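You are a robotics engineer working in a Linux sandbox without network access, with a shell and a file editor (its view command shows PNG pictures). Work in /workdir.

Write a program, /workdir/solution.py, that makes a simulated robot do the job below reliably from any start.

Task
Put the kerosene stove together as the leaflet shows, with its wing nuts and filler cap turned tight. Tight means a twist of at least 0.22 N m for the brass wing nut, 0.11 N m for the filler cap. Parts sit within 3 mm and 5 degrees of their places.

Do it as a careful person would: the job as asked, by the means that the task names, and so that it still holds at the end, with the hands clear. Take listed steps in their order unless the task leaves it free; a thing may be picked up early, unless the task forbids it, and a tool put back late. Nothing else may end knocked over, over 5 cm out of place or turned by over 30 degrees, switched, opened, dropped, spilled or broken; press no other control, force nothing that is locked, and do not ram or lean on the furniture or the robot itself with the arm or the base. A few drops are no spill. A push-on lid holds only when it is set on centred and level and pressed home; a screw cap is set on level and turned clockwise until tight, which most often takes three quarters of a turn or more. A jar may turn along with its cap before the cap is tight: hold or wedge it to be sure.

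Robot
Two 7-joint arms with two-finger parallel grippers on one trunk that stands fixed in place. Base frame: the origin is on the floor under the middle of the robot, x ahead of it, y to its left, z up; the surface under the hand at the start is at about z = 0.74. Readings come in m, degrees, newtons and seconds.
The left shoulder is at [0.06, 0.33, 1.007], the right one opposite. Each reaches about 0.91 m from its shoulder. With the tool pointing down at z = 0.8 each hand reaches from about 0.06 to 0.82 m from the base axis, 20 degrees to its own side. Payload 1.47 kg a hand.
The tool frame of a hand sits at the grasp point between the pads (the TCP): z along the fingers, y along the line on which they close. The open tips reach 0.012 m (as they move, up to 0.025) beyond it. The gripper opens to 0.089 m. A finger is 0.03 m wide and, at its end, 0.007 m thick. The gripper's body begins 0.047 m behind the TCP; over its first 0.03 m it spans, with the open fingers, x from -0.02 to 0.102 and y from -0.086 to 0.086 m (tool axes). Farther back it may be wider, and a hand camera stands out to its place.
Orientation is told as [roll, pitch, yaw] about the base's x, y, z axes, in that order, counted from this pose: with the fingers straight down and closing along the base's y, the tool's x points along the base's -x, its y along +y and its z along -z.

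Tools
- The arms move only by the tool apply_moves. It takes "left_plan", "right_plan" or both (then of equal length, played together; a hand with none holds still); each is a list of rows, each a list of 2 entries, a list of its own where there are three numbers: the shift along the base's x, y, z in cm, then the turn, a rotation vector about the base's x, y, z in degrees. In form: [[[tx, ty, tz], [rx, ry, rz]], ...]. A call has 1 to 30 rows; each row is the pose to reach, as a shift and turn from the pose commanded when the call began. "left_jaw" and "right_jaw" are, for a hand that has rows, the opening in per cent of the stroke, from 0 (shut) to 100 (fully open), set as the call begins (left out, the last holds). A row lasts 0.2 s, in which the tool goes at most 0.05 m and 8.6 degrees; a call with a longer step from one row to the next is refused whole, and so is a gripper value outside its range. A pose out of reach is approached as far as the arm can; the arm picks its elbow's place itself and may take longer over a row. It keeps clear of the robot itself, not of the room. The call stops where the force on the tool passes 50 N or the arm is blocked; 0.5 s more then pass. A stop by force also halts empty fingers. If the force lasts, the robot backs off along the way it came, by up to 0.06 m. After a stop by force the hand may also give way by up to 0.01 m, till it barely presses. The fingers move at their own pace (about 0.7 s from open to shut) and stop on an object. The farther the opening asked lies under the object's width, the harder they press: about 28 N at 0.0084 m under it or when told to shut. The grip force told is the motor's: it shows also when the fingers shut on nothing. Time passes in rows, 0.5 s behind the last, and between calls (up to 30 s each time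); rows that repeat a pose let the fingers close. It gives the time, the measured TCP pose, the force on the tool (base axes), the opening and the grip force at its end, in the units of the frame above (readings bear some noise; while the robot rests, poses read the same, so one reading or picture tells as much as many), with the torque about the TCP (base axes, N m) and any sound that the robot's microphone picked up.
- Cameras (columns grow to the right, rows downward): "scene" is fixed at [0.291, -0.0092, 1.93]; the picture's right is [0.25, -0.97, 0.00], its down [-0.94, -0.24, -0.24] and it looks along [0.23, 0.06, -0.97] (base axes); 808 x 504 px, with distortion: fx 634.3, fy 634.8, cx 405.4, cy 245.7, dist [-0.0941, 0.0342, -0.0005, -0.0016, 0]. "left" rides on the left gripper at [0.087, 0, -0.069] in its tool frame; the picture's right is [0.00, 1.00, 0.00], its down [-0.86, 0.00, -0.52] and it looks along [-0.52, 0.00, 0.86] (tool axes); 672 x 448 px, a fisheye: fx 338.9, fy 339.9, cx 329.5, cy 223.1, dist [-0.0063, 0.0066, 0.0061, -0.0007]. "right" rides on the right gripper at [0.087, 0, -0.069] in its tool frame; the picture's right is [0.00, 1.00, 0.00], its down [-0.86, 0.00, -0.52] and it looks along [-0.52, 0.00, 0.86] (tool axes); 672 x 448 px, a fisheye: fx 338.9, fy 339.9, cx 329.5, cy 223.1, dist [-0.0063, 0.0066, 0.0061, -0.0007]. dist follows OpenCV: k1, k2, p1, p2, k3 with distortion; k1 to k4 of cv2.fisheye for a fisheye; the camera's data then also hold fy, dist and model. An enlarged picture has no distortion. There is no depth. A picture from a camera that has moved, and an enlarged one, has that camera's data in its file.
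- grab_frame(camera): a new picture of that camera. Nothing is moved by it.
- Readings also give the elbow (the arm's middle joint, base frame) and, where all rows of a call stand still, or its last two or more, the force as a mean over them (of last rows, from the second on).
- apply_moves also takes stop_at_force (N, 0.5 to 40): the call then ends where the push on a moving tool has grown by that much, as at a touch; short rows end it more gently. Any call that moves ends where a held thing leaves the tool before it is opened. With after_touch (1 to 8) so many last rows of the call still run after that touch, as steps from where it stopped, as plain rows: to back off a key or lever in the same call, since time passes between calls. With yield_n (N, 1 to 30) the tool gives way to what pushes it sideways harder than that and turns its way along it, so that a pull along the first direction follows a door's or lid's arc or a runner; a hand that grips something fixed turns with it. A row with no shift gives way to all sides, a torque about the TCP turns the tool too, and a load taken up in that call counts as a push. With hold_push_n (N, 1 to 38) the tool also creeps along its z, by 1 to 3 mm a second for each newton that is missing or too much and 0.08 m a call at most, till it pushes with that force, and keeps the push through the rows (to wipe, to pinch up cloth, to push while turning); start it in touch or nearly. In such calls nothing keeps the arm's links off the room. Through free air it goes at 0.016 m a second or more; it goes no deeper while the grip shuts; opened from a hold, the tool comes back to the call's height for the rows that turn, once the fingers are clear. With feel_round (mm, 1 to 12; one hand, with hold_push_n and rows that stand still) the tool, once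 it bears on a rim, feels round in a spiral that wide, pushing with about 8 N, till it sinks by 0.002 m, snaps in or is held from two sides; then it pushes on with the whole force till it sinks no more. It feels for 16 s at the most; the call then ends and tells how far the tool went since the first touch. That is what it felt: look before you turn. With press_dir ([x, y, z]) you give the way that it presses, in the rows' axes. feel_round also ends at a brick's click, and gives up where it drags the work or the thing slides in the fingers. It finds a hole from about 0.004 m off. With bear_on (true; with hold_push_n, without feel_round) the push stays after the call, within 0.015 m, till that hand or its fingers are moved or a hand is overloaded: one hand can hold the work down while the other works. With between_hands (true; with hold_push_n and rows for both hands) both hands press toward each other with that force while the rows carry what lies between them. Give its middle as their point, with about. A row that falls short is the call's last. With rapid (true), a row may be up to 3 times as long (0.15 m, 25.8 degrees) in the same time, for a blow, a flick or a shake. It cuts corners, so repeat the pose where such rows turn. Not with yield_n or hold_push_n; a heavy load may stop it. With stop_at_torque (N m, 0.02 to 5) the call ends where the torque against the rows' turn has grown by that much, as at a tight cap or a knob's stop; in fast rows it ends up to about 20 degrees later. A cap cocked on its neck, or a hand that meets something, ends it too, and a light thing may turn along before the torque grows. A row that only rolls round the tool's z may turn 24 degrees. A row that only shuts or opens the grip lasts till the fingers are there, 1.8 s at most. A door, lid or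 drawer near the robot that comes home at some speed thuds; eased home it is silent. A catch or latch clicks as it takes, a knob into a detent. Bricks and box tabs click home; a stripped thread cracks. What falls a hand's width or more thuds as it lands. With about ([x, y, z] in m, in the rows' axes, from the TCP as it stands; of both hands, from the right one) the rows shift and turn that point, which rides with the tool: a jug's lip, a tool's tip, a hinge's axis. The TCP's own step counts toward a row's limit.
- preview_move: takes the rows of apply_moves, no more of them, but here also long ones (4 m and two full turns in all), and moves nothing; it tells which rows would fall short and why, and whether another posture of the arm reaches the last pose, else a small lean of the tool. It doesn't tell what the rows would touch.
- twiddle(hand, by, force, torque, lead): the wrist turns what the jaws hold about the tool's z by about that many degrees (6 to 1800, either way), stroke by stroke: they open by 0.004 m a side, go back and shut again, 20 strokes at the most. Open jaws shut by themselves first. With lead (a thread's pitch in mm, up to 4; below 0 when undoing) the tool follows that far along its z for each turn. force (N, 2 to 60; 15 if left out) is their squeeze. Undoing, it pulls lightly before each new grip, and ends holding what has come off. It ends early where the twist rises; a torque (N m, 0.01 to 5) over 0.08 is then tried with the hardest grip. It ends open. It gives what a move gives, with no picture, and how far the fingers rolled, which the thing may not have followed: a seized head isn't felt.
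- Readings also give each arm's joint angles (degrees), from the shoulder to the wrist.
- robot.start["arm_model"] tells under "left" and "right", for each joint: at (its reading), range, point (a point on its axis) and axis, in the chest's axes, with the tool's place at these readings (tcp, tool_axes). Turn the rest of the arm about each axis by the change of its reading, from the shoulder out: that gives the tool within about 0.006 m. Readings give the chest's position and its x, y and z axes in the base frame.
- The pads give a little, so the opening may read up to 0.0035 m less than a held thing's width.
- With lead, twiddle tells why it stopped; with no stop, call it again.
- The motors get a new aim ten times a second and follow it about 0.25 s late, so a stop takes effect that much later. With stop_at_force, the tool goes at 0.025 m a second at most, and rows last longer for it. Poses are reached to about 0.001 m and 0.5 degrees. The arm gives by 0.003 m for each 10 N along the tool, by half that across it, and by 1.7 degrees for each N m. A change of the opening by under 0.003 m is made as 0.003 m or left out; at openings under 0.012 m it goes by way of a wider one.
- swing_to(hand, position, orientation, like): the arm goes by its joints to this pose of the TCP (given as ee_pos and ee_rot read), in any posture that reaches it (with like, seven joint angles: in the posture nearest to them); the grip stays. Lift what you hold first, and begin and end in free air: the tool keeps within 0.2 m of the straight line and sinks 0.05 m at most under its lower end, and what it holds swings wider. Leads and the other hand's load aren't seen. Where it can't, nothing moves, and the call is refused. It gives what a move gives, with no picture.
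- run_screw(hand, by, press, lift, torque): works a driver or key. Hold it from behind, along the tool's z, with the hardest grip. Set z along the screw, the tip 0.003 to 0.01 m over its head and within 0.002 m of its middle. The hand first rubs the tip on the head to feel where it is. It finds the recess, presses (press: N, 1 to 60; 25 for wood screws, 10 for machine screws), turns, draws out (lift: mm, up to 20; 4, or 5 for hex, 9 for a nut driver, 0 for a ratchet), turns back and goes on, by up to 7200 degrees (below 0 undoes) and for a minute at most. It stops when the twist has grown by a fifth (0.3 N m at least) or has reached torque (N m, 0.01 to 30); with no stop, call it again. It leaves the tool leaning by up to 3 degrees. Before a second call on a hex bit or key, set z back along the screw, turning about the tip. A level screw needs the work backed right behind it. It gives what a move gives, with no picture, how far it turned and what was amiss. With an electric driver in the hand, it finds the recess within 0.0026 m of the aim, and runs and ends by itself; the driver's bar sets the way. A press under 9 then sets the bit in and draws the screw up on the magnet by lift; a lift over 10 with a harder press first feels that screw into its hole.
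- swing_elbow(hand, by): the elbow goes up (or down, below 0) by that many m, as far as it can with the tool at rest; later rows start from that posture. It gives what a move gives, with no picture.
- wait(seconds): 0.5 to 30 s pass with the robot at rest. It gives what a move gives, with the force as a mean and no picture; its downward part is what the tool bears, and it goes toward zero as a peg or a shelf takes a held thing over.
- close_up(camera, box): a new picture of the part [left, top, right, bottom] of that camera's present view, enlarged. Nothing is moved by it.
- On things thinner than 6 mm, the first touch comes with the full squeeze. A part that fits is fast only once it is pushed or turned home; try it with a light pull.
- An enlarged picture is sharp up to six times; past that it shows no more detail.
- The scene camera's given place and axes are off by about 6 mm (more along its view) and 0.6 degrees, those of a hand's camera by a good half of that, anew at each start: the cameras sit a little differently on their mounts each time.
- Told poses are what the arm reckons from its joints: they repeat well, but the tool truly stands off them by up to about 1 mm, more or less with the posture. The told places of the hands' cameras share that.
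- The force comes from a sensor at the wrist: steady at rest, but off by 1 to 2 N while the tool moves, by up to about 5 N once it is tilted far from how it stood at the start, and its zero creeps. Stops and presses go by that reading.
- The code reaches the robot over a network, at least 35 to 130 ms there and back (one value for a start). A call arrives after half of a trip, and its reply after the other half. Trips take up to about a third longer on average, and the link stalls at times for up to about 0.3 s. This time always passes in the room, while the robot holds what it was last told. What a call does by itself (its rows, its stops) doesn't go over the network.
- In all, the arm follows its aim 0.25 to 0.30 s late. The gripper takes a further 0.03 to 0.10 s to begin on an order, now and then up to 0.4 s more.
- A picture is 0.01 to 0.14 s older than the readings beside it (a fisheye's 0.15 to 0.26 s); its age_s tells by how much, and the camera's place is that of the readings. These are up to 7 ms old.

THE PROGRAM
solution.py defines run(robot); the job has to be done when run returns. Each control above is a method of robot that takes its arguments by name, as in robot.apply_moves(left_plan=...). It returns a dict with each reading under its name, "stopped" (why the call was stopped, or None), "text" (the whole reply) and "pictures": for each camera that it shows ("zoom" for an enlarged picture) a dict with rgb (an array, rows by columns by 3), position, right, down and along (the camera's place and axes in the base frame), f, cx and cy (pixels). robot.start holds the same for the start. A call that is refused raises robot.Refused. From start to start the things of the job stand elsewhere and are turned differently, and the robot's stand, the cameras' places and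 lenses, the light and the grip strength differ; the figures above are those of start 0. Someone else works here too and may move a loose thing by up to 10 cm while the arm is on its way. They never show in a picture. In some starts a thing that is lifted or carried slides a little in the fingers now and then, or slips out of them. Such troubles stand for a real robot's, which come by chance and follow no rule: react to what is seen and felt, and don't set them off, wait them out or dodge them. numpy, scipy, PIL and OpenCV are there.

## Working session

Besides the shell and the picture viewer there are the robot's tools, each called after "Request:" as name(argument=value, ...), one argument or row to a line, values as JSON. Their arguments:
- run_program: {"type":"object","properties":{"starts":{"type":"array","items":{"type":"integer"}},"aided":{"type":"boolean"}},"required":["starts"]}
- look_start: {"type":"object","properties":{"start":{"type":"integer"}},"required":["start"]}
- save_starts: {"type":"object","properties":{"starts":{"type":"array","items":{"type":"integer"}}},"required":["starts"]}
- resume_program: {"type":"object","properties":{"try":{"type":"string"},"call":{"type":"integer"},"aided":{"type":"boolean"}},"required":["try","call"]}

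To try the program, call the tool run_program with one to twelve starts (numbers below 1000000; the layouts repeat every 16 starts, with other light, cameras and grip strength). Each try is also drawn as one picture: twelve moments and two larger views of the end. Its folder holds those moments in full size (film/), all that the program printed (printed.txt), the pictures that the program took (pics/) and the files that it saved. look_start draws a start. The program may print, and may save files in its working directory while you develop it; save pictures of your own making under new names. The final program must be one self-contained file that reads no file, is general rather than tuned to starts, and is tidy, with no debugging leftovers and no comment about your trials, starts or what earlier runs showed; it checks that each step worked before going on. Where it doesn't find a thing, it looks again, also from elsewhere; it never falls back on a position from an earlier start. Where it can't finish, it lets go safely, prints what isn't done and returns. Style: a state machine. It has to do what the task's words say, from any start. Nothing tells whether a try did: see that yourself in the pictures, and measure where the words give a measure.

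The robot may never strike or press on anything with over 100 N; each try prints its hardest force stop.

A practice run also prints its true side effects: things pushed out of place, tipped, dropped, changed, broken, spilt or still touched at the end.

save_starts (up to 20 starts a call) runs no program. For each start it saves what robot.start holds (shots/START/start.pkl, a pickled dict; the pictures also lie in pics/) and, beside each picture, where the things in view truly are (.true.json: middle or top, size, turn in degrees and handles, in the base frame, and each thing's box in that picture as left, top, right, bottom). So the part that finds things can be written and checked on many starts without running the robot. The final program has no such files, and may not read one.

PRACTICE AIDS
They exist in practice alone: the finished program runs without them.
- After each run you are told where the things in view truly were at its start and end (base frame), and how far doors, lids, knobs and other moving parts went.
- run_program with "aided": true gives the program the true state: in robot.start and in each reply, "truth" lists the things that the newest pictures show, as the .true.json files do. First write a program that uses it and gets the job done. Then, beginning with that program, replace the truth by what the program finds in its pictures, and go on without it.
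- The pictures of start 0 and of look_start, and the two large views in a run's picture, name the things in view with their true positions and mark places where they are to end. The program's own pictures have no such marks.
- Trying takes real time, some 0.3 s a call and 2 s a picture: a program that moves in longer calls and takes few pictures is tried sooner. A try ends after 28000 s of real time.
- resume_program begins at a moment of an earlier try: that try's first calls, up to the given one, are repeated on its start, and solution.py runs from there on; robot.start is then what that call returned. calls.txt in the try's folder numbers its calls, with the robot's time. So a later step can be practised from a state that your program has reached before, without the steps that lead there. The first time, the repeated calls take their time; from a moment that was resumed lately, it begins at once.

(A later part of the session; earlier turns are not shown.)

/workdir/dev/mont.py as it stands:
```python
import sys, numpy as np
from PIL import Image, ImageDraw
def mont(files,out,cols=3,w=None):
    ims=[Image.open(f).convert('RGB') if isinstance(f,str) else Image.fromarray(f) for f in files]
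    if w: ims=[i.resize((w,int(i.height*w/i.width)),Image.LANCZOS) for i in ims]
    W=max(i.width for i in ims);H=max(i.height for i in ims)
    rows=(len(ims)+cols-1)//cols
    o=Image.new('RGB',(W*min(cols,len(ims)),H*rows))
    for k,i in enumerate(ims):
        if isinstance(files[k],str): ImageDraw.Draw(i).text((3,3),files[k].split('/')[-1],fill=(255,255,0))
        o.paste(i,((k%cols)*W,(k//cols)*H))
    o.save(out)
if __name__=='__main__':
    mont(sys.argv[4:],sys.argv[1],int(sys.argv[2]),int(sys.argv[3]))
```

```bash
cd /workdir && head -c 29000 src/g_task.py
```

```text
# ----------------------------------------------------------------------------------------------- the job

WORKSPACE = ((0.16, -0.62), (0.92, 0.74))
STATIONS = (((20, 0.42, 20), (15, 0.62, 35), (-25, 0.62, 35), (-45, 0.44, 20), (-10, 0.40, 15)),
            ((35, 0.36, 5), (30, 0.60, 25), (-5, 0.68, 30), (-42, 0.62, 25), (-30, 0.34, 5)))
PARTS = {"tank": 1, "plate": 1, "pan ring": 1, "chimney": 1, "wide sleeve": 1, "narrow sleeve": 1, "spreader": 1,
         "rack": 1, "cap": 1, "dipstick": 1, "nut": 3}
PECKS = [(0, 0)] + [polar(radius * MM, heading + side) for radius, headings in
                    ((1.7, (0, 60, 120)), (3, (30, 150, 90)), (4.5, (0,))) for heading in headings for side in (0, 180)]
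PATIENCE = 8


class State(Enum):
    SURVEY = "survey"
    SEEK = "seek"
    PLAN = "plan"
    FETCH = "fetch"
    PICK = "pick"
    SLIDE = "slide"
    AIM = "aim"
    INSERT = "insert"
    RELEASE = "release"
    CHECK = "check"
    TIGHTEN = "tighten"
    RECOVER = "recover"
    FINISH = "finish"
    END = "end"


class Builder:
    """The state machine. Each state is a method that gives the next state or raises Trouble."""

    def __init__(self, robot):
        self.link = Link(robot)
        self.arms = [Arm(self.link, side) for side in ("left", "right")]
        self.bench = Bench(self.arms)
        self.planner = Planner(self.bench)
        self.seats = list(LEAFLET)
        self.surveyed = False
        self.placed = None
        self.turned = 0.0
        self.errand = None
        self.last_seen = None
        self.setbacks = 0
        self.rounds = 0
        self.misses = 0

    def run(self, state=State.SURVEY):
        while state is not State.END:
            try:
                state = getattr(self, state.value)()
            except Trouble as trouble:
                print(f"Setback: {trouble}.")
                self.setbacks += 1
                if state in (State.FETCH, State.PICK, State.AIM, State.INSERT):
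                    self.planner.failures.append(self.errand)
                state = State.RECOVER if self.setbacks < PATIENCE + 3 else State.FINISH

    # Looking

    def survey(self):
        """Looks over the table with both hands, sets their cameras right on the tank and finds the parts."""
        for arm in self.arms[::-1]:
            arm.rise(max(0.0, 1.12 - arm.aim[2, 3]))
        for arm in sorted(self.arms, key=lambda arm: -arm.outward * arm.aim[1, 3]):
            arm.swing(arm.rest_pose)
        views = {arm: self.scan(arm) for arm in self.arms}
        found = search("tank", sum(views.values(), []), [], WORKSPACE)
        if not found:
            raise Trouble("the tank isn't to be seen")
        self.bench.things = [found[0][1]]
        for arm in self.arms[::-1]:
            self.calibrate(arm, views[arm])
        self.discover(sum(views.values(), []), WORKSPACE)
        self.bench.stake_out(footprint(*self.bench.things))
        self.surveyed = True
        return State.SEEK

    def scan(self, arm):
        views = []
        for heading, radius, pitch in STATIONS[self.setbacks % 2]:
            self.bench.travel(arm, arm.round_shoulder(heading, radius, 1.10, pitch), STROKE)
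            views.append(arm.look())
        if arm.white is None:
            arm.white = table_colour(views)
        for view in views:
            view.white = arm.white
        return views

    def calibrate(self, arm, views):
        """Finds how the hand's camera sits on its mount from views of the tank from several sides."""
        tank = self.bench.tank
        poses, leans = self.bench.viewpoints(arm, tank.middle, np.array([0.26, 0.32]) + 0.03 * (self.setbacks % 2))
        poses = poses[(leans < 52) & (poses[:, 2, 3] > HEADROOM)]
        close = []
        if len(poses):
            turns = Rotation.from_matrix(poses[:, :3, :3])
            spins = arm.joints(poses)[0][:, 6]
            chosen = [int(np.argmin(spins))]
            for _ in range(3):
                chosen.append(int(np.argmax(np.min([(turns * turns[index].inv()).magnitude() for index in chosen], 0))))
            for index in sorted(set(chosen), key=lambda index: spins[index]):
                self.bench.travel(arm, poses[index])
                close.append(arm.look(tank.edges))
        pose, mount, match = fit_mount(tank, close + clearest(views, tank.middle + (0, 0, 0.01), []), [], arm.mount)
        if match.share < max(SEEN, CLEAR - 0.05 - 0.1 * self.setbacks):
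            raise Trouble(f"the {arm.side} camera doesn't show the tank clearly")
        tank.pose, arm.mount = pose, mount
        for view in views:
            view.pose = view.told @ mount

    def missing(self):
        return [kind for kind, count in PARTS.items() if len(self.bench.all(kind)) < count]

    def discover(self, views, window):
        """Adds the missing parts that the views show within the window; in doubt a close look decides."""
        for kind in self.missing():
            for score, thing in search(kind, views, self.bench.things, window, PARTS[kind] - len(self.bench.all(kind))):
                astray = outside(self.bench.outline, thing.position) > (0.15 if self.surveyed else 0.3)
                if kind in self.missing() and not astray and (score >= SURE or self.confirm(thing)):
                    self.bench.things.append(thing)

    def confirm(self, thing):
        """Whether a close look shows the thing where it seems to be."""
        for arm, pose in self.outlooks(thing.middle, (0.22, 0.3, 0.38))[:1]:
            self.bench.travel(arm, pose, STROKE)
            views = [arm.look(thing.edges, 0.015)]
            thing.pose, match = find_near(settle(thing, views, self.bench.things)[0], views, self.bench.things)
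            return match.share >= CLEAR - 0.1
        return False

    def take_stock(self, rack):
        """Looks at the rack from near by, and notes the wicks in it."""
        for wick in self.bench.contents(rack):
            self.bench.forget(wick)
        views = []
        for arm, pose in self.outlooks(rack.position):
            self.bench.travel(arm, pose, STROKE)
            views.append(arm.look(np.vstack([rack.edges, rack.edges + (0, 0, 0.04)])))
        rack.pose = fit_on_table(rack, views, self.bench.others(rack), COARSE)[0]
        self.discover(views, around(rack.position, 0.17))
        for wick in wicks_in(rack, views, self.bench.things):
            self.bench.things.append(wick)
            self.bench.holders[wick] = rack

    def seek(self):
        """Looks for missing parts: round the place where one was last seen, then over the whole table."""
        place, self.last_seen = self.last_seen, None
        if place is not None:
            views = []
            for arm, pose in self.outlooks(np.r_[place[:2], TABLE]):
                self.bench.travel(arm, pose, STROKE)
                views.append(arm.look())
            self.discover(views, around(place, 0.2))
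        if self.missing():
            self.discover([view for arm in self.arms for view in self.scan(arm)], WORKSPACE)
        if len(self.bench.all("wick")) < len(WICK_TUBES):
            for rack in self.bench.all("rack"):
                self.take_stock(rack)
        return State.PLAN

    def outlooks(self, point, distances=(0.32, 0.4)):
        """Three poses of the nearer hand that show the point from above and from different sides."""
        arm = min(self.arms, key=lambda arm: length(arm.shoulder - point))
        poses, leans = self.bench.viewpoints(arm, point, distances)
        blockers = [thing for thing in self.bench.things if thing.distance(point[None])[0] > MM]
        leans = leans + 30 * hidden(point, (poses @ CAMERA)[:, :3, 3], blockers)
        poses = poses[leans < max(35, leans.min(initial=90) + 10)]
        eyes, chosen = (poses @ CAMERA)[:, :3, 3], []
        for _ in range(min(3, len(poses))):
            apart = np.min([length(eyes - eyes[index]) for index in chosen] or [-length(eyes - point)], 0)
            chosen.append(int(np.argmax(apart)))
        return [(arm, poses[index]) for index in chosen]

    def locate(self, thing, view):
        """Where the view shows a thing, which may have been moved with all that is on it; or None."""
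        parts = self.bench.contents(thing)
        whole, others = thing.joined(parts), self.bench.others(thing, *parts)
        pose, match = fit(whole, [view], others, reaches=COARSE)
        if match.share < SEEN and thing.kind == "tank":
            pose, match = search_stove(whole, [thing, *parts], view, others)
        if match.share >= SEEN:
            return pose
        for score, found in search(thing.kind, [view], others, around(thing.position, 0.13)):
            if score >= SURE:
                turn = bearing(found.pose[:3, 0]) - bearing(thing.pose[:3, 0])
                return found.pose @ frame(yaw=wrap(turn, thing.shape.period or 360) - turn)
        return None

    def review(self, view, point):
        """Checks the things round the point against the view; tells whether one of them stands elsewhere."""
        moved = False
        for thing in self.bench.others(*self.bench.holders):
            if length(thing.position[:2] - point[:2]) < 0.12 + thing.shape.radius and view.inside(view.project(thing.middle)):
                pose = self.locate(thing, view)
                if pose is not None and length(thing.at(pose).middle - thing.middle) > 6 * MM:
                    print(f"The {thing.kind} stands elsewhere now.")
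                    self.bench.put(thing, pose)
                    moved = True
        return moved

    def lose(self, thing):
        self.last_seen = thing.position
        self.bench.forget(thing)

    # Moving parts

    def plan(self):
        self.rounds += 1
        if not self.seats or self.setbacks >= PATIENCE or self.rounds > 5 * PATIENCE:
            return State.FINISH
        if self.placed:
            return State.TIGHTEN
        if not self.bench.loose(self.seats[0].kind):
            print(f"Looking again for the {self.seats[0].kind}.")
            self.setbacks += 1
            return State.SEEK
        self.errand = self.planner.next_errand(self.seats[0])
        if self.errand.seat is not ON_THE_TABLE:
            self.errand.goal = inverse(self.bench.tank.pose) @ self.errand.goal
        self.misses = 0
        return State.FETCH

    @property
    def target(self):
        """Where the errand's part is to go; a seat goes along with the tank."""
        return self.errand.goal if self.errand.seat is ON_THE_TABLE else self.bench.tank.pose @ self.errand.goal

    def fetch(self):
        """Takes the hand over the part and looks where it really is."""
        thing, arm, grip = self.errand.thing, self.errand.arm, self.errand.grip
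        self.bench.travel(arm, shifted(thing.pose @ grip.pose, z=grip.lift), grip.opening)
        if self.review(arm.look(), thing.position):
            return State.PLAN
        pose, match = find_near(thing, [arm.look(thing.edges)], self.bench.others(thing))
        if match.share < SEEN:
            self.lose(thing)
            raise Trouble(f"the {thing.kind} isn't where it was")
        shift, turn = step_between(thing.pose, pose)
        self.bench.put(thing, pose)
        return State.PICK if length(shift) < 6 * MM and length(turn) < 12 else State.PLAN

    def pick(self):
        thing, arm, grip = self.errand.thing, self.errand.arm, self.errand.grip
        goal = thing.pose @ grip.pose
        arm.line_up(shifted(goal, z=grip.lift))
        arm.touch(shifted(goal, z=-5 * MM if thing.kind == "plate" else 0))
        if arm.aim[2, 3] > goal[2, 3] + 2.5 * MM:
            raise Trouble(f"the hand met something on its way down to the {thing.kind}")
        arm.set_jaws(0)
        if abs(arm.opening - grip.width) > min(LOOSE, grip.tolerance * (1 + self.setbacks)):
            raise Trouble(f"the fingers didn't close on the {thing.kind} as they should")
        held = inverse(arm.pose) @ thing.pose
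        held[1, 3] = inverse(grip.pose)[1, 3]
        arm.load = Load(thing, held, grip, held)
        if thing.kind in SLID:
            return State.SLIDE
        stopped = arm.follow([shifted(arm.aim, z=grip.lift * share) for share in (0.05, 0.15, 0.3, 0.5, 0.75, 1, 1)])
        if stopped or not arm.holding:
            if not arm.holding:
                arm.load = None
            raise Trouble(f"the {thing.kind} didn't come up with the hand")
        self.bench.holders.pop(thing, None)
        return State.AIM

    def slide(self):
        """Draws the tank or the rack along the table, and looks how it has swung about the fingers."""
        thing, arm = self.errand.thing, self.errand.arm
        load, arm.load = arm.load, None
        shift = self.target[:2, 3] - thing.position[:2]
        stopped = arm.go(shifted(arm.aim, *shift), step=5 * MM, stop_at_force=25)
        self.bench.put(thing, shifted(thing.pose, *(arm.pose @ load.pose)[:2, 3] - thing.position[:2]))
        pads = frame((arm.pose @ frame((0, 0, 11 * MM)))[:3, 3])
        arm.set_jaws(load.grip.opening)
        arm.rise(load.grip.lift)
        view, others = arm.look(), self.bench.others(thing, *self.bench.contents(thing))
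        pose, match = find_near(thing.at(best_turn(thing, pads, [view], others, span(-45, 45, 0.5))), [view], others)
        if match.share >= SEEN:
            self.bench.put(thing, pose)
        if stopped:
            raise Trouble(f"the {thing.kind} wouldn't slide ({stopped})")
        return State.PLAN

    def aim(self):
        """Carries the part over its place, and looks how it sits in the fingers and where the tank stands."""
        thing, arm, seat = self.errand.thing, self.errand.arm, self.errand.seat
        clear = max(seat.hover, 236 - seat.level) if seat is not ON_THE_TABLE else seat.hover
        heights = np.linspace(clear, seat.hover, 8) * MM
        above = [shifted(self.target @ inverse(arm.load.pose), z=height) for height in heights]
        self.bench.travel(arm, next((pose for pose in above if arm.room(pose) > 2), above[-1]))
        thing.pose = arm.pose @ arm.load.pose
        if seat is not ON_THE_TABLE:
            self.look_at_stove(arm.look())
            self.bench.move(arm, shifted(self.target @ inverse(arm.load.pose), z=seat.hover * MM))
        thing.pose = arm.pose @ arm.load.pose
        mouth = thing.at(shifted(self.target, z=seat.entry * MM)).edges
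        view = arm.look(np.vstack([thing.edges, mouth]))
        self.look_at_load(arm, view)
        if seat is not ON_THE_TABLE:
            self.look_at_guide(seat, view)
        return State.INSERT

    def look_at_load(self, arm, view):
        """Notes how the part sits in the fingers: as it was taken unless the view shows that it has slid."""
        thing, others = arm.load.thing, self.bench.others(arm.load.thing)
        thing.pose = arm.pose @ arm.load.taken
        pads = arm.pose @ frame((0, 0, fingertip(arm.opening) - 6 * MM))
        pose, match = fit(thing, [view], others, (0.7 * MM, 0.5 * MM, 0.5 * MM, 1.5, 1.5, 1), pads)
        shift, turn = step_between(thing.pose, pose)
        if match.share < CLEAR + 0.1 or length(shift) > 2.5 * MM or length(turn) > 3:
            starts = [pads @ frame((x * MM, 0, z * MM), pitch=pitch) @ inverse(pads) @ thing.pose
                      for x, z in ((0, 0), (0, 5), (-4, 0), (4, 0)) for pitch in (0, -8, 8, -16, 16)]
            slid, better = best_fit(thing, starts, [view], others, (2 * MM, 0.5 * MM, 3 * MM, 2, 8, 2), pads, COARSE)
            if better.share > match.share + 0.1:
                pose, match = slid, better
        if match.share < SEEN or not arm.holding:
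            raise Trouble(f"the {thing.kind} isn't to be seen in the fingers")
        thing.pose, arm.load.pose = pose, inverse(arm.pose) @ pose

    def look_at_stove(self, view):
        """Notes where the tank stands; it is trouble if that is far from where it stood."""
        tank = self.bench.tank
        pose = self.locate(tank, view)
        if pose is None:
            raise Trouble("the tank isn't to be seen")
        shift, turn = step_between(tank.pose, pose)
        self.bench.put(tank, pose)
        if length(shift) > 15 * MM or length(turn) > 8:
            raise Trouble("the tank was moved")

    def look_at_guide(self, seat, view):
        """Notes more exactly where the stove stands, by that part of it which guides the next one."""
        tank, guide = self.bench.tank, self.bench.all(seat.guide)[0]
        pose, match = fit(guide, [view], self.bench.others(guide), (2 * MM, 2 * MM, 0.1 * MM, 0.03, 0.03, 0.1))
        if match.share >= SEEN:
            self.bench.put(tank, shifted(tank.pose, *pose[:2, 3] - guide.position[:2]))

    def insert(self):
        """Lowers the part by feel; where it lands on a rim, tries again a little to the side."""
        thing, arm, seat = self.errand.thing, self.errand.arm, self.errand.seat
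        home = self.target @ inverse(arm.load.pose)
        if self.planner.effort(arm, shifted(home, z=seat.rest)[None], arm.opening, 0, [], 75)[0] == np.inf:
            raise Trouble(f"the {thing.kind} sits so askew that the hand can't set it right")
        end = -3 if seat.drop is None else seat.drop
        for peck in PECKS @ frame(yaw=-arm.yaw)[:2, :2]:
            arm.line_up(shifted(home, *peck, (seat.entry + 6) * MM))
            touched = (arm.touch(shifted(home, *peck, max(end + 1, seat.entry - 6) * MM), step=2 * MM)
                       or arm.touch(shifted(home, *peck, end * MM)))
            if not arm.holding:
                raise Trouble(f"the {thing.kind} slipped out of the fingers")
            if not touched or arm.pose[2, 3] - home[2, 3] < seat.inside * MM:
                return State.RELEASE
            arm.go(shifted(arm.aim, z=home[2, 3] + (seat.entry + 6) * MM - arm.aim[2, 3]), step=0.015)
        raise Trouble(f"the {thing.kind} doesn't go into its place")

    def release(self):
        thing, arm, seat = self.errand.thing, self.errand.arm, self.errand.seat
        arm.set_jaws(arm.load.grip.release)
        arm.load = None
        thing.pose = shifted(self.target, z=seat.thread.slack * MM if seat.thread else 0)
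        arm.rise(min(0.06, seat.hover * MM - seat.rest))
        if seat is ON_THE_TABLE:
            return State.PLAN
        self.bench.holders[thing] = self.bench.tank
        return State.CHECK

    def check(self):
        """Looks whether the part sits in its place, from other sides too if the first view leaves a doubt."""
        thing, arm, seat = self.errand.thing, self.errand.arm, self.errand.seat
        view = arm.look(thing.edges)
        self.look_at_guide(seat, view)
        seated = self.shows_seated(view, thing, seat)
        for arm, pose in [] if seated else self.outlooks(thing.top, (0.22, 0.28, 0.34)):
            if not seated:
                self.bench.travel(arm, pose, STROKE)
                self.look_at_stove(arm.look())
                seated = self.shows_seated(arm.look(thing.edges), thing, seat)
        if not seated:
            self.lose(thing)
            raise Trouble(f"the {thing.kind} doesn't sit in its place")
        if seat.thread:
            self.placed, self.turned = thing, 0.0
        else:
            self.tick_off()
        return State.PLAN

    def shows_seated(self, view, thing, seat):
        spread = (0.7 * MM, 0.7 * MM, 3 * MM, 1.5, 1.5, 5)
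        pose, match = fit(thing, [view], self.bench.others(thing), spread, reaches=COARSE)
        shift = thing.at(pose).middle - thing.middle
        return (match.share >= 0.55 and match.count >= 12 and length(shift[:2]) < 3 * MM
                and abs(shift[2]) < (8 if seat.thread else 3) * MM)

    def tick_off(self):
        print(f"Done: {self.seats.pop(0).kind}.")
        self.placed, self.setbacks, self.rounds = None, 0, 0

    # Screwing

    def tighten(self):
        """Screws the cap or a nut down stroke by stroke until the wrist feels that it is tight."""
        thing, seat, tank = self.placed, self.seats[0], self.bench.tank
        thread = seat.thread
        tips = thread.tips * MM + fingertip(8 * MM if thread.winged else 2 * thing.shape.radius)

        def tool(yaw, rise=0.0):
            return tool_pose(thing.position + (0, 0, tips + rise), yaw=yaw)

        def first_yaw():
            return high - (high - bearing(thing.pose[:3, 0])) % 180 if thread.winged else high

        arm, high, low = self.planner.turning_room(thing, tool(0, 2 * MM)[:3, 3], thread)
        self.bench.travel(arm, tool(first_yaw(), 0.03), thread.wide * MM)
        self.look_at_screw(arm, thing, seat)
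        clearing = 2.5 * MM if thread.winged else 0
        self.bench.move(arm, tool(first_yaw(), 0.025))
        if arm.touch(tool(first_yaw(), clearing)):
            raise Trouble(f"the hand met something on its way down to the {thing.kind}")
        home, zero = (tank.pose @ seat.pose())[2, 3], arm.reading("wrist_torque")[2]
        for stroke in itertools.count():
            start, left = first_yaw(), thread.angle - self.turned
            if left < -1080:
                raise Trouble(f"the {thing.kind} turns without getting tight")
            arm.set_jaws(thread.shut * MM)
            if thread.winged and (stroke % 4 == 0 or left < 360):
                arm.touch(tool(start, -6 * MM), 3)
                thing.pose = shifted(thing.pose, z=arm.pose[2, 3] - tool(start, -0.7 * MM)[2, 3])
            tight, angle = self.screw_in(arm, tool(start, 0 if thread.winged else -0.5 * MM), min(start - low, 190),
                                         left - 360, zero, thread.torque)
            arm.set_jaws(thread.wide * MM)
            sunk = min(thread.pitch * MM * angle / 360, max(0.0, thing.position[2] - home))
            thing.pose = frame(thing.position - (0, 0, sunk), yaw=start - angle + 9)
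            self.turned += max(angle, 30)
            if tight:
                break
            if arm.roll(tool(start - angle, clearing), start - angle - first_yaw(), 22):
                raise Trouble(f"the hand was stopped while turning back over the {thing.kind}")
        arm.rise(0.04)
        if thing.position[2] > home + 3 * MM:
            raise Trouble(f"the {thing.kind} jams before it is down")
        self.tick_off()
        return State.PLAN

    def look_at_screw(self, arm, thing, seat):
        """Notes where the stove stands, and how the cap or nut is turned on it."""
        if self.setbacks:
            self.look_at_stove(arm.look())
        view = arm.look(thing.edges, 0.02)
        self.look_at_guide(seat, view)
        if thing.shape.period:
            poses = thing.pose @ frame(yaw=np.arange(0, thing.shape.period, 15))
            spread = (0.5 * MM, 0.5 * MM, 1.5 * MM, 0.5, 0.5, 10)
            pose, match = best_fit(thing, poses, [view], self.bench.others(thing), spread)
            if match.share >= SEEN:
                thing.pose = frame(thing.position, yaw=bearing(pose[:3, 0]))

    @staticmethod
    def screw_in(arm, start, limit, free, zero, torque):
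        """Turns clockwise up to the limit: fast through the free angle, then slowly, and in steps once the twist grows.

        Gives whether the twist got to the torque or stayed near it for long, and the angle turned.
        """
        angle, wary, firm = 0.0, 0, 0
        while angle < limit - 1:
            if wary:
                step, pace, options = 1.6, 2, {}
            elif angle < free - 10:
                step, pace, options = min(limit, free) - angle, 22, {"stop_at_torque": 0.15}
            else:
                step, pace, options = min(limit - angle, 56), 2, {"stop_at_torque": 0.12}
            stopped = arm.roll(start @ frame(yaw=angle), step, pace, **options)
            if length(arm.reading("ft_force")) > 25:
                raise Trouble("the hand is blocked while turning")
            angle += max(1, wrap(tool_angles(start)[2] - angle - step / 2 - arm.yaw) + step / 2) if stopped else step
            felt = arm.reading("wrist_torque")[2] - zero
            firm += felt > 0.7 * torque
            if felt >= torque or firm > 16:
                return True, angle
            wary = 6 if felt > 0.08 or (stopped and options) else max(0, wary - 1)
        return False, angle

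    # Getting out of trouble

    def recover(self):
        """Takes the hands away from the work, and tries the errand again or puts the part down."""
        for arm in self.arms:
            if arm.load and not arm.holding:
                arm.load.thing.pose = arm.pose @ arm.load.pose
                self.lose(arm.load.thing)
                arm.load = None
            if not arm.load and not arm.is_at(arm.rest_pose):
                arm.set_jaws(min(STROKE, arm.opening + 10 * MM))
            if arm.aim[2, 3] < HEADROOM + 0.1:
                arm.rise(0.06)
        if not self.surveyed:
            return State.SURVEY
        arm = next((arm for arm in self.arms if arm.load), None)
        if not arm:
            return State.SEEK if self.last_seen is not None else State.PLAN
        if arm.twisted:
            self.bench.park(arm)
        self.misses += 1
        if self.setbacks >= PATIENCE or (self.misses >= 2 and arm.load.thing.kind != "wick"):
            self.errand = self.planner.set_down(arm) or self.errand
        return State.AIM

    def finish(self):
        """Puts down whatever is still held, takes the hands clear and tells what isn't done."""
        for step in (self.take_aside, self.let_go, self.bench.park):
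            for arm in self.arms:
                try:
                    step(arm)
                except Trouble as trouble:
                    print(f"Setback: {trouble}.")
        left = ", ".join(seat.kind for seat in self.seats)
        print(f"Not done: {left}." if left else "The stove is put together.")
        return State.END

    def take_aside(self, arm):
        errand = arm.load and self.planner.set_down(arm)
        if errand:
            self.bench.travel(arm, shifted(errand.goal @ inverse(arm.load.pose), z=errand.grip.lift))

    @staticmethod
    def let_go(arm):
        load, arm.load = arm.load, None
        if load:
            arm.touch(shifted(arm.aim, z=TABLE - arm.aim[2, 3]))
            arm.set_jaws(load.grip.release)
            arm.rise(load.grip.lift)


def run(robot):
    Builder(robot).run()
```

```bash
cd /workdir && cp -r src bak/src_ctx9_start && cat dev/hooks.py && cat dev/st.py dev/ed.py dev/build.sh dev/seg.sh && cat dev/e22.py && ls runs | tail -20 && ls dev
```

```text
# ---- development hooks
import pickle as _pk, time as _time, sys as _sys, os as _os, builtins as _bi, traceback as _tb
np.set_printoptions(precision=4,suppress=True,linewidth=170)
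_log=open('log.txt','w',buffering=1); _n=[0]; _t0=_time.time(); _B=[None]
def log(*a): _bi.print(*a,file=_log)
def print(*a):
    log('>>',*a)
    if not a[0].startswith('Done'): _bi.print(f'#{_n[0]}',*a)
def mm(p): return (np.asarray(p)*1000).round(1)
_call=Link.call
def _f(v,d=1,k=1): return ','.join(f'{x*k:.{d}f}' for x in v)
def _logged(self,control,**k):
    r=_call(self,control,**k); _n[0]+=1
    if control in('grab_frame','close_up'): return r
    side='left' if 'left_plan' in k or k.get('hand')=='left' else 'right' if 'right_plan' in k or k.get('hand')=='right' else getattr(self,'side','left'); self.side=side
    g=lambda n:r.get(f'{side}_{n}')
    opts=' '.join(f"{a.split('_')[-1]}={b:.3g}" if isinstance(b,float) else f"{a.split('_')[-1]}={b}" for a,b in k.items() if 'plan' not in a and a not in('like','position','orientation','hand'))
    st=(r['stopped'] or ''); st=st.split('): ')[-1][:26] if st else ''
    log(f"#{_n[0]} t{r['time']:.0f} {side[0]}{len(k.get(side+'_plan',[])) or control} {opts} P{_f(g('ee_pos'),1,1000)} R{_f(g('ee_rot'))} F{_f(g('ft_force'))} T{_f(g('wrist_torque'),2)} w{g('width')*1000:.1f}/{g('grip_force'):.0f} {st}",*[f'SOUND {v}' for a,v in r.items() if 'sound' in a],'| q',_f(g('joint angles'),0))
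    return r
Link.call=_logged
def overlay(name,v,things,others=(),scale=1):
    im=cv2.resize(v.rgb,None,fx=scale,fy=scale,interpolation=cv2.INTER_CUBIC)
    for t in things:
        e=v.visible_edges(t,[o for o in others if o is not t])
        for u in v.project(carry(t.pose,e[:,:3])): cv2.circle(im,tuple((((u+0.5)*scale-0.5)*16).round().astype(int).tolist()),12,(0,255,255),-1,cv2.LINE_AA,4)
    cv2.imwrite(f'o{_n[0]:04d}_{name.replace(" ","_")}.jpg',im[...,::-1])
class _P(_pk.Pickler):
    def persistent_id(s,o):
        if isinstance(o,type) and globals().get(o.__name__) is o and o.__module__==Link.__module__: return ('c',o.__name__)
        if isinstance(o,Shape):
            for k,v in SHAPES.items():
                if v is o: return ('s',k)
        if isinstance(o,Seat): return ('l',(LEAFLET+[ON_THE_TABLE]).index(o))
        if o is s.robot: return ('r',0)
        if isinstance(o,np.ndarray) and o.size>50000: return ('n',0)
class _U(_pk.Unpickler):
    def persistent_load(s,p): return globals()[p[1]] if p[0]=='c' else SHAPES[p[1]] if p[0]=='s' else (LEAFLET+[ON_THE_TABLE])[p[1]] if p[0]=='l' else None if p[0]=='n' else s.robot
def save(b,name):
    with open(f'{name}.pkl','wb') as f:
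        p=_P(f); p.robot=b.link.robot; p.dump((b,_n[0]))
def restore(path,robot):
    u=_U(open('/workdir/runs/'+path+'.pkl','rb')); u.robot=robot
    b,_n[0]=u.load(); b.link.readings.update(robot.start); _B[0]=b
    for a in b.arms:
        if length(a.aim[:3,3]-a.pose[:3,3])>0.003: log('REPLAY DIVERGED',desc(a.aim),desc(a.pose)); a.aim=a.pose
    return b
def desc(p): return f"[{_f(p[:3,3],1,1000)} | {_f(Rotation.from_matrix(p[:3,:3]).as_euler('xyz',degrees=True))}]"
Match.__repr__=lambda m:f'M({m.share:.2f},{m.count})'
def shot(a,name,half=0.045,z=0.02):
    v=a.look(carry(a.pose,np.array([[0,-half,z],[0,half,z]]))); cv2.imwrite(f's{_n[0]:04d}_{name}.jpg',v.rgb[...,::-1]); return v
def _state(name):
    f=getattr(Builder,name)
    def g(self):
        _B[0]=self; c=_time.process_time()
        if name=='plan': save(self,f'p{_n[0]:04d}')
        log('==',name,self.seats[0].kind if self.seats else '',f'real {_time.time()-_t0:.0f}')
        r=f(self); e=self.errand
        if name=='plan' and r is State.FETCH: log('  errand',e.thing.kind,e.arm.side,'seat' if e.seat is not ON_THE_TABLE else 'RELAY '+desc(e.goal),f'{e.effort:.1f}',_f(tool_angles(e.thing.pose@e.grip.pose),0),'->',_f(tool_angles(self.target@e.grip.pose),0),f'cpu {_time.process_time()-c:.0f}')
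        return r
    setattr(Builder,name,g)
for _s in State:
    if _s is not State.END: _state(_s.value)
_depth=[0]; _solve=solve; _x=[None]
def solve(*a):
    r=_solve(*a); _x[0]=r[0]; return r
def _traced(name):
    f=globals()[name]
    def g(thing,*a,**k):
        _depth[0]+=1
        try: r=f(thing,*a,**k)
        finally: _depth[0]-=1
        if not _depth[0]:
            who=_sys._getframe(1).f_code.co_name
            if who=='locate': who=_sys._getframe(2).f_code.co_name
            if name=='search': log('  search',who,thing,[(round(s,2),desc(t.pose)) for s,t in r])
            elif name=='fit_mount': log('  mount',desc(r[0]),desc(r[1]),r[2])
            elif name=='wicks_in': log('  wicks',[_f(w.position[:2],0,1000) for w in r])
            else:
                views=a[1] if name=='best_fit' else [a[1]] if name=='search_stove' else a[0]; d=step_between(thing.pose,r[0]); R=np.eye(3)
                if who=='look_at_load': R=views[0].hand.pose[:3,:3]
                log(f'  {name} {who} {thing.kind} {r[1]} d{_f(d[0]@R,1,1000)} r{_f(d[1]@R)} s{_x[0][6]*100:.1f}')
                if who!='review' or r[1].share<SEEN: overlay(f'{who}_{thing.kind}',views[0],[thing.at(r[0])],[o for o in _B[0].bench.things if o is not thing and not(thing.kind==o.kind and thing.kind in SLID) and not(thing.shape is not SHAPES[thing.kind] and o in _B[0].bench.holders)])
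        return r
    globals()[name]=g
for _s in ('fit','best_fit','fit_on_table','find_near','search_stove','search','fit_mount','wicks_in'): _traced(_s)
# planner state of a run, offline
import sys,glob,pickle,os
from mock import *
import lib
from top import top,mont
class U(pickle.Unpickler):
    def persistent_load(s,p): return getattr(lib,p[1]) if p[0]=='c' else SHAPES[p[1]] if p[0]=='s' else (LEAFLET+[ON_THE_TABLE])[p[1]] if p[0]=='l' else None
def state(run,call=9999):
    f=[f for f in sorted(glob.glob(f'/workdir/runs/{run}/p0*.pkl')) if int(os.path.basename(f)[1:5])<=call][-1]
    b=U(open(f,'rb')).load()[0]
    for a in b.arms: put(b,a,a.rest_pose)
    return b
def sub(path, old, new, count=1):
    path='/workdir/'+path
    s=open(path).read()
    assert s.count(old)>=1, (path, old[:70])
    assert count!=1 or s.count(old)==1, ('multi', path, old[:70])
    open(path,'w').write(s.replace(old,new))
def between(path, start, end, new):
    path='/workdir/'+path
    s=open(path).read()
    assert s.count(start)==1, ('start', s.count(start), start)
    i=s.index(start); j=s.index(end,i+1) if end else len(s)
    open(path,'w').write(s[:i]+new+s[j:])
G,P,V,A,B,L,T=('src/'+n+'.py' for n in 'a_geometry b_parts c_vision d_arm e_bench f_planner g_task'.split())
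#!/bin/bash
# build.sh extra.py : library + experiment
cd /workdir
cat src/[a-y]_*.py > dev/lib.py
cat dev/lib.py "$@" > solution.py
#!/bin/bash
# seg.sh dir from to [width]: log between call numbers
awk -v a=$2 -v b=$3 '/^#[0-9]+ /{n=substr($1,2)+0} n>=a&&n<=b' /workdir/runs/$1/log.txt | sed -E 's/ *\| q .*//; s/ +/ /g; s/-0\.0+([, ])/0\1/g; s/([ ,RFTdrs])0\.0+([, ])/\10\2/g' | grep -vE "${X:-^$}" | cut -c1-${4:-140}

def run(robot):
    b=Builder(robot); b.survey(); b.seats=[]; B=b.bench; p=B.all('plate')[0]; home=p.position.copy()
    radial=lambda roll:pinches((0, 0, 1), 1, 58, 65, (0,), frame((0, -90 * MM, 0.7 * MM), roll=roll))
    for n,roll in enumerate([0,-0.7,-1.5,0.4]*4):
        GRIPS['plate']=(radial(roll),range(0,360,20))
        e=b.errand=b.planner.errand(p,p.pose[None],grips=None); arm=e.arm
        if n>=8: e.grip=e.grip.turned(20)
        try:
            while b.fetch() is not State.PICK: pass
            goal=p.pose@e.grip.pose
            arm.line_up(shifted(goal,z=0.012)); arm.touch(shifted(goal,z=-0.005)); arm.set_jaws(0); w=arm.opening; base=arm.aim; T=arm.reading('wrist_torque'); F=arm.reading('ft_force')
            ok=lambda:abs(arm.opening-w)<0.0012
            arm.follow([shifted(base,z=z*MM) for z in (1,2,4,7,10,14,18,22,25,25)]); score=0+ok()
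            for h in (20,48):
                if ok(): arm.follow([shifted(base,z=(25+z*h)*MM) for z in (1,1,0,0,1,0,1,0,0,0)]); score+=ok()
            for h in (90,140):
                if ok(): arm.follow([shifted(base,z=(25+z*h)*MM) for z in (1,1,0,0,1,1,0,0,0)],rapid=True); score+=ok()
            log('=====',roll,'yaw',round(wrap(arm.yaw-bearing(p.pose[:3,0]),20),1),'R',tool_angles(base).round(1),'w',round(w*1000,1),round(arm.opening*1000,1),'F',F[2],'T',round(length(T[:2]),2),'score',score)
            if arm.opening>0.05: arm.touch(shifted(base,z=0.001),8)
            arm.set_jaws(0.066); arm.rise(0.09)
        except Trouble as t: log('>>',t)
        if score<5:
            v=arm.look(); f=search('plate',[v],B.others(p),around(p.position,0.08))
            if f: p.pose=f[0][1].pose
031_start46
031_start47
032_start33
032_start35
033_start33
033_start36
034_start33
034_start36
035_start33
035_start40
036_start49
036_start50
036_start51
036_start52
036_start54
036_start55
036_start59
036_start60
036_start61
036_start62
ba.py
build.sh
cal.py
cal2.py
cal33.pk
cal34.pk
cal35.pk
cal36.pk
cal38.pk
cal39.pk
cal40.pk
cal43.pk
cal44.pk
cal45.pk
cal46.pk
cal47.pk
col.py
dbg.pk
dbg1.py
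det.py
e1.py
e10.py
e11.py
e12.py
e13.py
e14.py
e15.py
e16.py
e17.py
e18.py
e2.py
e20.py
e21.py
e22.py
e3.py
e4.py
e5.py
e6.py
e7.py
e8.py
e9.py
ed.py
fitdip.py
fitprof.py
fitw.py
fitw2.py
gv.py
hooks.py
kin.py
last.sh
lay.py
lay2.py
layout0.pk
layout1.pk
layout10.pk
layout11.pk
layout2.pk
layout3.pk
layout33.pk
layout34.pk
layout35.pk
layout36.pk
layout38.pk
layout39.pk
layout4.pk
layout40.pk
layout43.pk
layout44.pk
layout45.pk
layout46.pk
layout47.pk
layout5.pk
layout6.pk
layout7.pk
layout8.pk
layout9.pk
lib.py
m1.txt
m2.txt
map.py
mock.py
mont.py
nuts.py
o.png
old_task.py
pk.py
pv.py
rv.py
seg.sh
st.py
sv.py
t.py
t1.py
t2.py
things_030_start5.pk
things_031_start33.pk
things_031_start34.pk
things_031_start35.pk
things_031_start36.pk
things_031_start38.pk
things_031_start39.pk
things_031_start40.pk
things_031_start43.pk
things_031_start44.pk
things_031_start45.pk
things_031_start46.pk
things_031_start47.pk
top.py
vis.py
xlib.py
```

```bash
cd /workdir && cat dev/rv.py dev/mock.py dev/top.py; ls runs/036_start50; grep -n "plate" runs/036_start50/printed.txt | head -80
```

```text
# views of a run, by call number, rebuilt from its log and pics
import sys, json, glob, re, os, pickle
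sys.path.insert(0,'/workdir/dev')
from lib import *
from PIL import Image
from mont import mont
np.set_printoptions(precision=2,suppress=True,linewidth=170)
def desc(p): return f"[{(p[:3,3]*1000).round(1)} | {Rotation.from_matrix(p[:3,:3]).as_euler('xyz',degrees=True).round(1)}]"
def pose_of(t):
    a,b=t.split('|'); return frame(np.array(a.split(','),float)/1000,*np.array(b.split(','),float))
class Run:
    def __init__(s,name):
        s.d=d='/workdir/runs/'+name; s.log=open(d+'/log.txt').read().splitlines()
        calls=[int(l.split()[0]) for l in open(d+'/calls.txt') if l.split()[-1] in('grab_frame','close_up')]
        files=[f[:-4] for f in sorted(glob.glob(d+('/kept' if os.path.isdir(d+'/kept') else '/pics')+'/*.png'),key=lambda f:int(os.path.basename(f).split('_')[0])) if not os.path.basename(f).startswith('000_')]
        s.files=dict(zip(calls,files)); s.calls=calls; s.moves=[]; s.mounts={}; side=None
        for l in s.log:
            m=re.match(r'#(\d+) t\d+ ([lr])\S* .*?P(\S+) R(\S+) .* w([\d.]+)/',l)
            if m: side=m[2]; s.moves.append((int(m[1]),side,tool_pose(np.array(m[3].split(','),float)/1000,*np.array(m[4].split(','),float)),float(m[5])/1000))
            m=re.match(r'\s*mount \[(.*?)\] \[(.*?)\]',l)
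            if m: s.mounts[side]=pose_of(m[2]); s.tank=pose_of(m[1])
        s.white={}
        if len(calls)>=10:
            for k,cs in (('l',calls[:5]),('r',calls[5:10])): s.white[k]=table_colour([s.view(c) for c in cs])
    def view(s,n):
        f=s.files[n]; j=json.load(open(f+'.json')); j['rgb']=np.array(Image.open(f+'.png').convert('RGB')); j.setdefault('f',j.get('fx'))
        _,side,pose,w=[m for m in s.moves if m[0]<n][-1]
        return View(j,Thing('hand',hand_shape(w),pose),s.mounts.get(side,np.eye(4)),s.white.get(side))
    def survey(s): return [s.view(c) for c in s.calls[:10]]
def draw(v,things,others=(),scale=1):
    im=cv2.resize(v.rgb,None,fx=scale,fy=scale,interpolation=cv2.INTER_CUBIC)
    for t in things:
        e=v.visible_edges(t,[o for o in others if o is not t])
        for u in v.project(carry(t.pose,e[:,:3])): cv2.circle(im,tuple((((u+0.5)*scale-0.5)*16).round().astype(int).tolist()),18,(0,255,255),-1,cv2.LINE_AA,4)
    return im
# offline planning bench: ideal arms
import sys, pickle, json, time, os
sys.path.insert(0,'/workdir/dev')
from lib import *
np.set_printoptions(precision=3,suppress=True,linewidth=170)
class Fake:
    class Refused(Exception): pass
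    def __init__(s,start): s.start=start
def put(b,a,pose,w=None):
    a.aim=pose; b.link.readings[a.side+'_ee_pos']=pose[:3,3]; b.link.readings[a.side+'_ee_rot']=tool_angles(pose)
    if w is not None: b.link.readings[a.side+'_width']=w
def layout(s):
    b=Builder(Fake(pickle.load(open(f'/workdir/shots/0/start.pkl','rb')))); B=b.bench
    B.things=[Thing(k,SHAPES[k],p) for k,p in pickle.load(open(f'/workdir/dev/layout{s}.pk','rb'))]
    if not B.all('wick'): B.things+=[Thing('wick',SHAPES['wick'],B.all('rack')[0].pose@frame(np.array(h)*MM)) for h in RACK_HOLES]
    for w in B.all('wick'): B.holders[w]=B.all('rack')[0]
    for a in b.arms: put(b,a,a.rest_pose)
    B.stake_out(footprint(*B.things))
    return b
def route(B,a,goal,w): return B.route(a,np.array([a.aim,goal]),lambda p:B.clearance(p,w,B.obstacles(a),a.load))
def play(b,name):
    B=b.bench; out=[]; cpu=0; n=0
    while b.seats and n<40:
        seat=b.seats[0]; t0=time.time(); n+=1
        try: e=b.planner.next_errand(seat)
        except Trouble as t:
            out.append(f'FAIL {t}'); b.seats.pop(0)
            if 'tank' in str(t): break
            [B.forget(x) for x in B.loose(seat.kind)[:1]]; continue
        a,th=e.arm,e.thing; t1=time.time()-t0
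        for o in b.arms:
            if o is not a: put(b,o,o.rest_pose)
        h=shifted(th.pose@e.grip.pose,z=e.grip.lift); r1=route(B,a,h,e.grip.opening); put(b,a,h,e.grip.width)
        a.load=Load(th,inverse(e.grip.pose),e.grip); h2=shifted(e.goal@e.grip.pose,z=e.seat.hover*MM); r2=route(B,a,h2,e.grip.width) if th.kind not in('tank','rack') else 1; a.load=None
        put(b,a,h2,e.grip.release); d=length(e.goal[:2,3]-th.position[:2]); B.put(th,e.goal); B.holders.pop(th,None)
        tilt=180-lean(h)
        o=f"{th.kind[:4]}:{a.side[0]}{e.effort:.1f}"+(f"/{tilt:.0f}°" if tilt>2 else '')+(f">{180-lean(h2):.0f}°" if abs(180-lean(h2)-tilt)>2 else '')+('' if r1 is not None and r2 is not None else ' NOROUTE')+(f' cpu{t1:.0f}' if t1>3 else '')
        if e.seat is ON_THE_TABLE: o=f'[{o} by {d*1000:.0f}]'
        else:
            B.holders[th]=B.tank; b.seats.pop(0)
            if seat.thread:
                try: a,hi,lo=b.planner.turning_room(th,th.position+(0,0,(seat.thread.slack+seat.thread.tips+2)*MM+0.024),seat.thread); o+=f'({a.side[0]}{hi-lo:.0f})'
                except Trouble as t: o+=' FAIL turn'
        out.append(o)
    print(name,' '.join(out),flush=True)
if __name__=='__main__':
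    for s in map(int,sys.argv[1:]): play(layout(s),s)
from mock import *
from mont import mont
def top(b,extra=()):
    im=np.full((380,640,3),255,np.uint8); f=lambda p:np.c_[(0.72-p[:,1])*470,(0.92-p[:,0])*470].astype(np.int32)
    cv2.polylines(im,[f(b.bench.outline)],True,(180,180,180))
    for t in b.bench.things:
        cv2.polylines(im,[f(footprint(t))],True,(0,0,0)); 
        if t.kind!='wick': cv2.putText(im,t.kind[:4],tuple(f(t.position[None])[0].tolist()),0,0.4,(200,0,0))
    for p in f(carry(b.bench.tank.pose,np.c_[POSTS,[0]*3]*MM)): cv2.circle(im,tuple(p.tolist()),4,(0,120,0),-1)
    for a in b.arms: cv2.circle(im,tuple(f(a.shoulder[None])[0].tolist()),int(POST_REACH*470),(0,0,255))
    for e in extra: cv2.polylines(im,[f(e)],True,(255,0,255))
    return im
if __name__=='__main__': mont([top(layout(int(s))) for s in sys.argv[1:]],'dev/o.png',2)
calls.txt
film
film.png
kept
log.txt
o0049_take_stock_rack.jpg
o0052_fetch_tank.jpg
o0059_slide_tank.jpg
o0062_fetch_wick.jpg
o0068_look_at_stove_tank.jpg
o0070_look_at_guide_tank.jpg
o0070_look_at_load_wick.jpg
o0076_look_at_guide_tank.jpg
o0076_shows_seated_wick.jpg
o0079_fetch_wick.jpg
o0086_look_at_stove_tank.jpg
o0088_look_at_guide_tank.jpg
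o0088_look_at_load_wick.jpg
o0124_look_at_guide_tank.jpg
o0124_shows_seated_wick.jpg
o0128_fetch_wick.jpg
o0134_look_at_stove_tank.jpg
o0136_look_at_guide_tank.jpg
o0136_look_at_load_wick.jpg
o0142_look_at_guide_tank.jpg
o0142_shows_seated_wick.jpg
o0145_fetch_wick.jpg
o0151_look_at_stove_tank.jpg
o0153_look_at_guide_tank.jpg
o0153_look_at_load_wick.jpg
o0159_look_at_guide_tank.jpg
o0159_shows_seated_wick.jpg
o0162_fetch_wick.jpg
o0169_look_at_stove_tank.jpg
o0171_look_at_guide_tank.jpg
o0171_look_at_load_wick.jpg
o0177_look_at_guide_tank.jpg
o0177_shows_seated_wick.jpg
o0180_fetch_wick.jpg
o0186_look_at_stove_tank.jpg
o0188_look_at_guide_tank.jpg
o0188_look_at_load_wick.jpg
o0194_look_at_guide_tank.jpg
o0194_shows_seated_wick.jpg
o0197_fetch_dipstick.jpg
o0203_look_at_stove_tank.jpg
o0205_look_at_guide_tank.jpg
o0205_look_at_load_dipstick.jpg
o0211_look_at_guide_tank.jpg
o0211_shows_seated_dipstick.jpg
o0214_fetch_cap.jpg
o0221_look_at_stove_tank.jpg
o0223_look_at_guide_tank.jpg
o0223_look_at_load_cap.jpg
o0229_look_at_guide_tank.jpg
o0229_shows_seated_cap.jpg
o0231_look_at_guide_tank.jpg
o0292_fetch_narrow_sleeve.jpg
o0298_look_at_stove_tank.jpg
o0300_look_at_guide_tank.jpg
o0300_look_at_load_narrow_sleeve.jpg
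o0306_look_at_guide_tank.jpg
o0306_shows_seated_narrow_sleeve.jpg
o0309_fetch_spreader.jpg
o0315_look_at_stove_tank.jpg
o0317_look_at_guide_tank.jpg
o0317_look_at_load_spreader.jpg
o0323_look_at_guide_tank.jpg
o0323_shows_seated_spreader.jpg
o0326_fetch_wide_sleeve.jpg
o0332_look_at_stove_tank.jpg
o0334_look_at_guide_tank.jpg
o0334_look_at_load_wide_sleeve.jpg
o0340_look_at_guide_tank.jpg
o0340_shows_seated_wide_sleeve.jpg
o0345_fetch_chimney.jpg
o0351_look_at_stove_tank.jpg
o0353_look_at_guide_tank.jpg
o0353_look_at_load_chimney.jpg
o0359_look_at_guide_tank.jpg
o0359_shows_seated_chimney.jpg
o0362_fetch_nut.jpg
o0368_look_at_load_nut.jpg
o0376_fetch_plate.jpg
o0385_fetch_plate.jpg
o0394_fetch_plate.jpg
o0403_fetch_plate.jpg
o0411_fetch_plate.jpg
o0419_fetch_plate.jpg
o0426_review_plate.jpg
o0427_fetch_plate.jpg
o0435_fetch_plate.jpg
p0049.pkl
p0059.pkl
p0076.pkl
p0124.pkl
p0142.pkl
p0159.pkl
p0177.pkl
p0194.pkl
p0211.pkl
p0229.pkl
p0288.pkl
p0306.pkl
p0323.pkl
p0340.pkl
p0359.pkl
p0372.pkl
p0382.pkl
p0391.pkl
p0400.pkl
p0408.pkl
p0416.pkl
p0424.pkl
p0432.pkl
p0441.pkl
pics
printed.txt
solution.py
1:#380 Setback: the plate didn't come up with the hand.
2:#389 Setback: the plate didn't come up with the hand.
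3:#398 Setback: the plate didn't come up with the hand.
4:#406 Setback: the fingers didn't close on the plate as they should.
5:#414 Setback: the fingers didn't close on the plate as they should.
6:#422 Setback: the fingers didn't close on the plate as they should.
7:#430 Setback: the fingers didn't close on the plate as they should.
8:#439 Setback: the plate didn't come up with the hand.
9:#442 Not done: plate, nut, nut, nut, pan ring.
```

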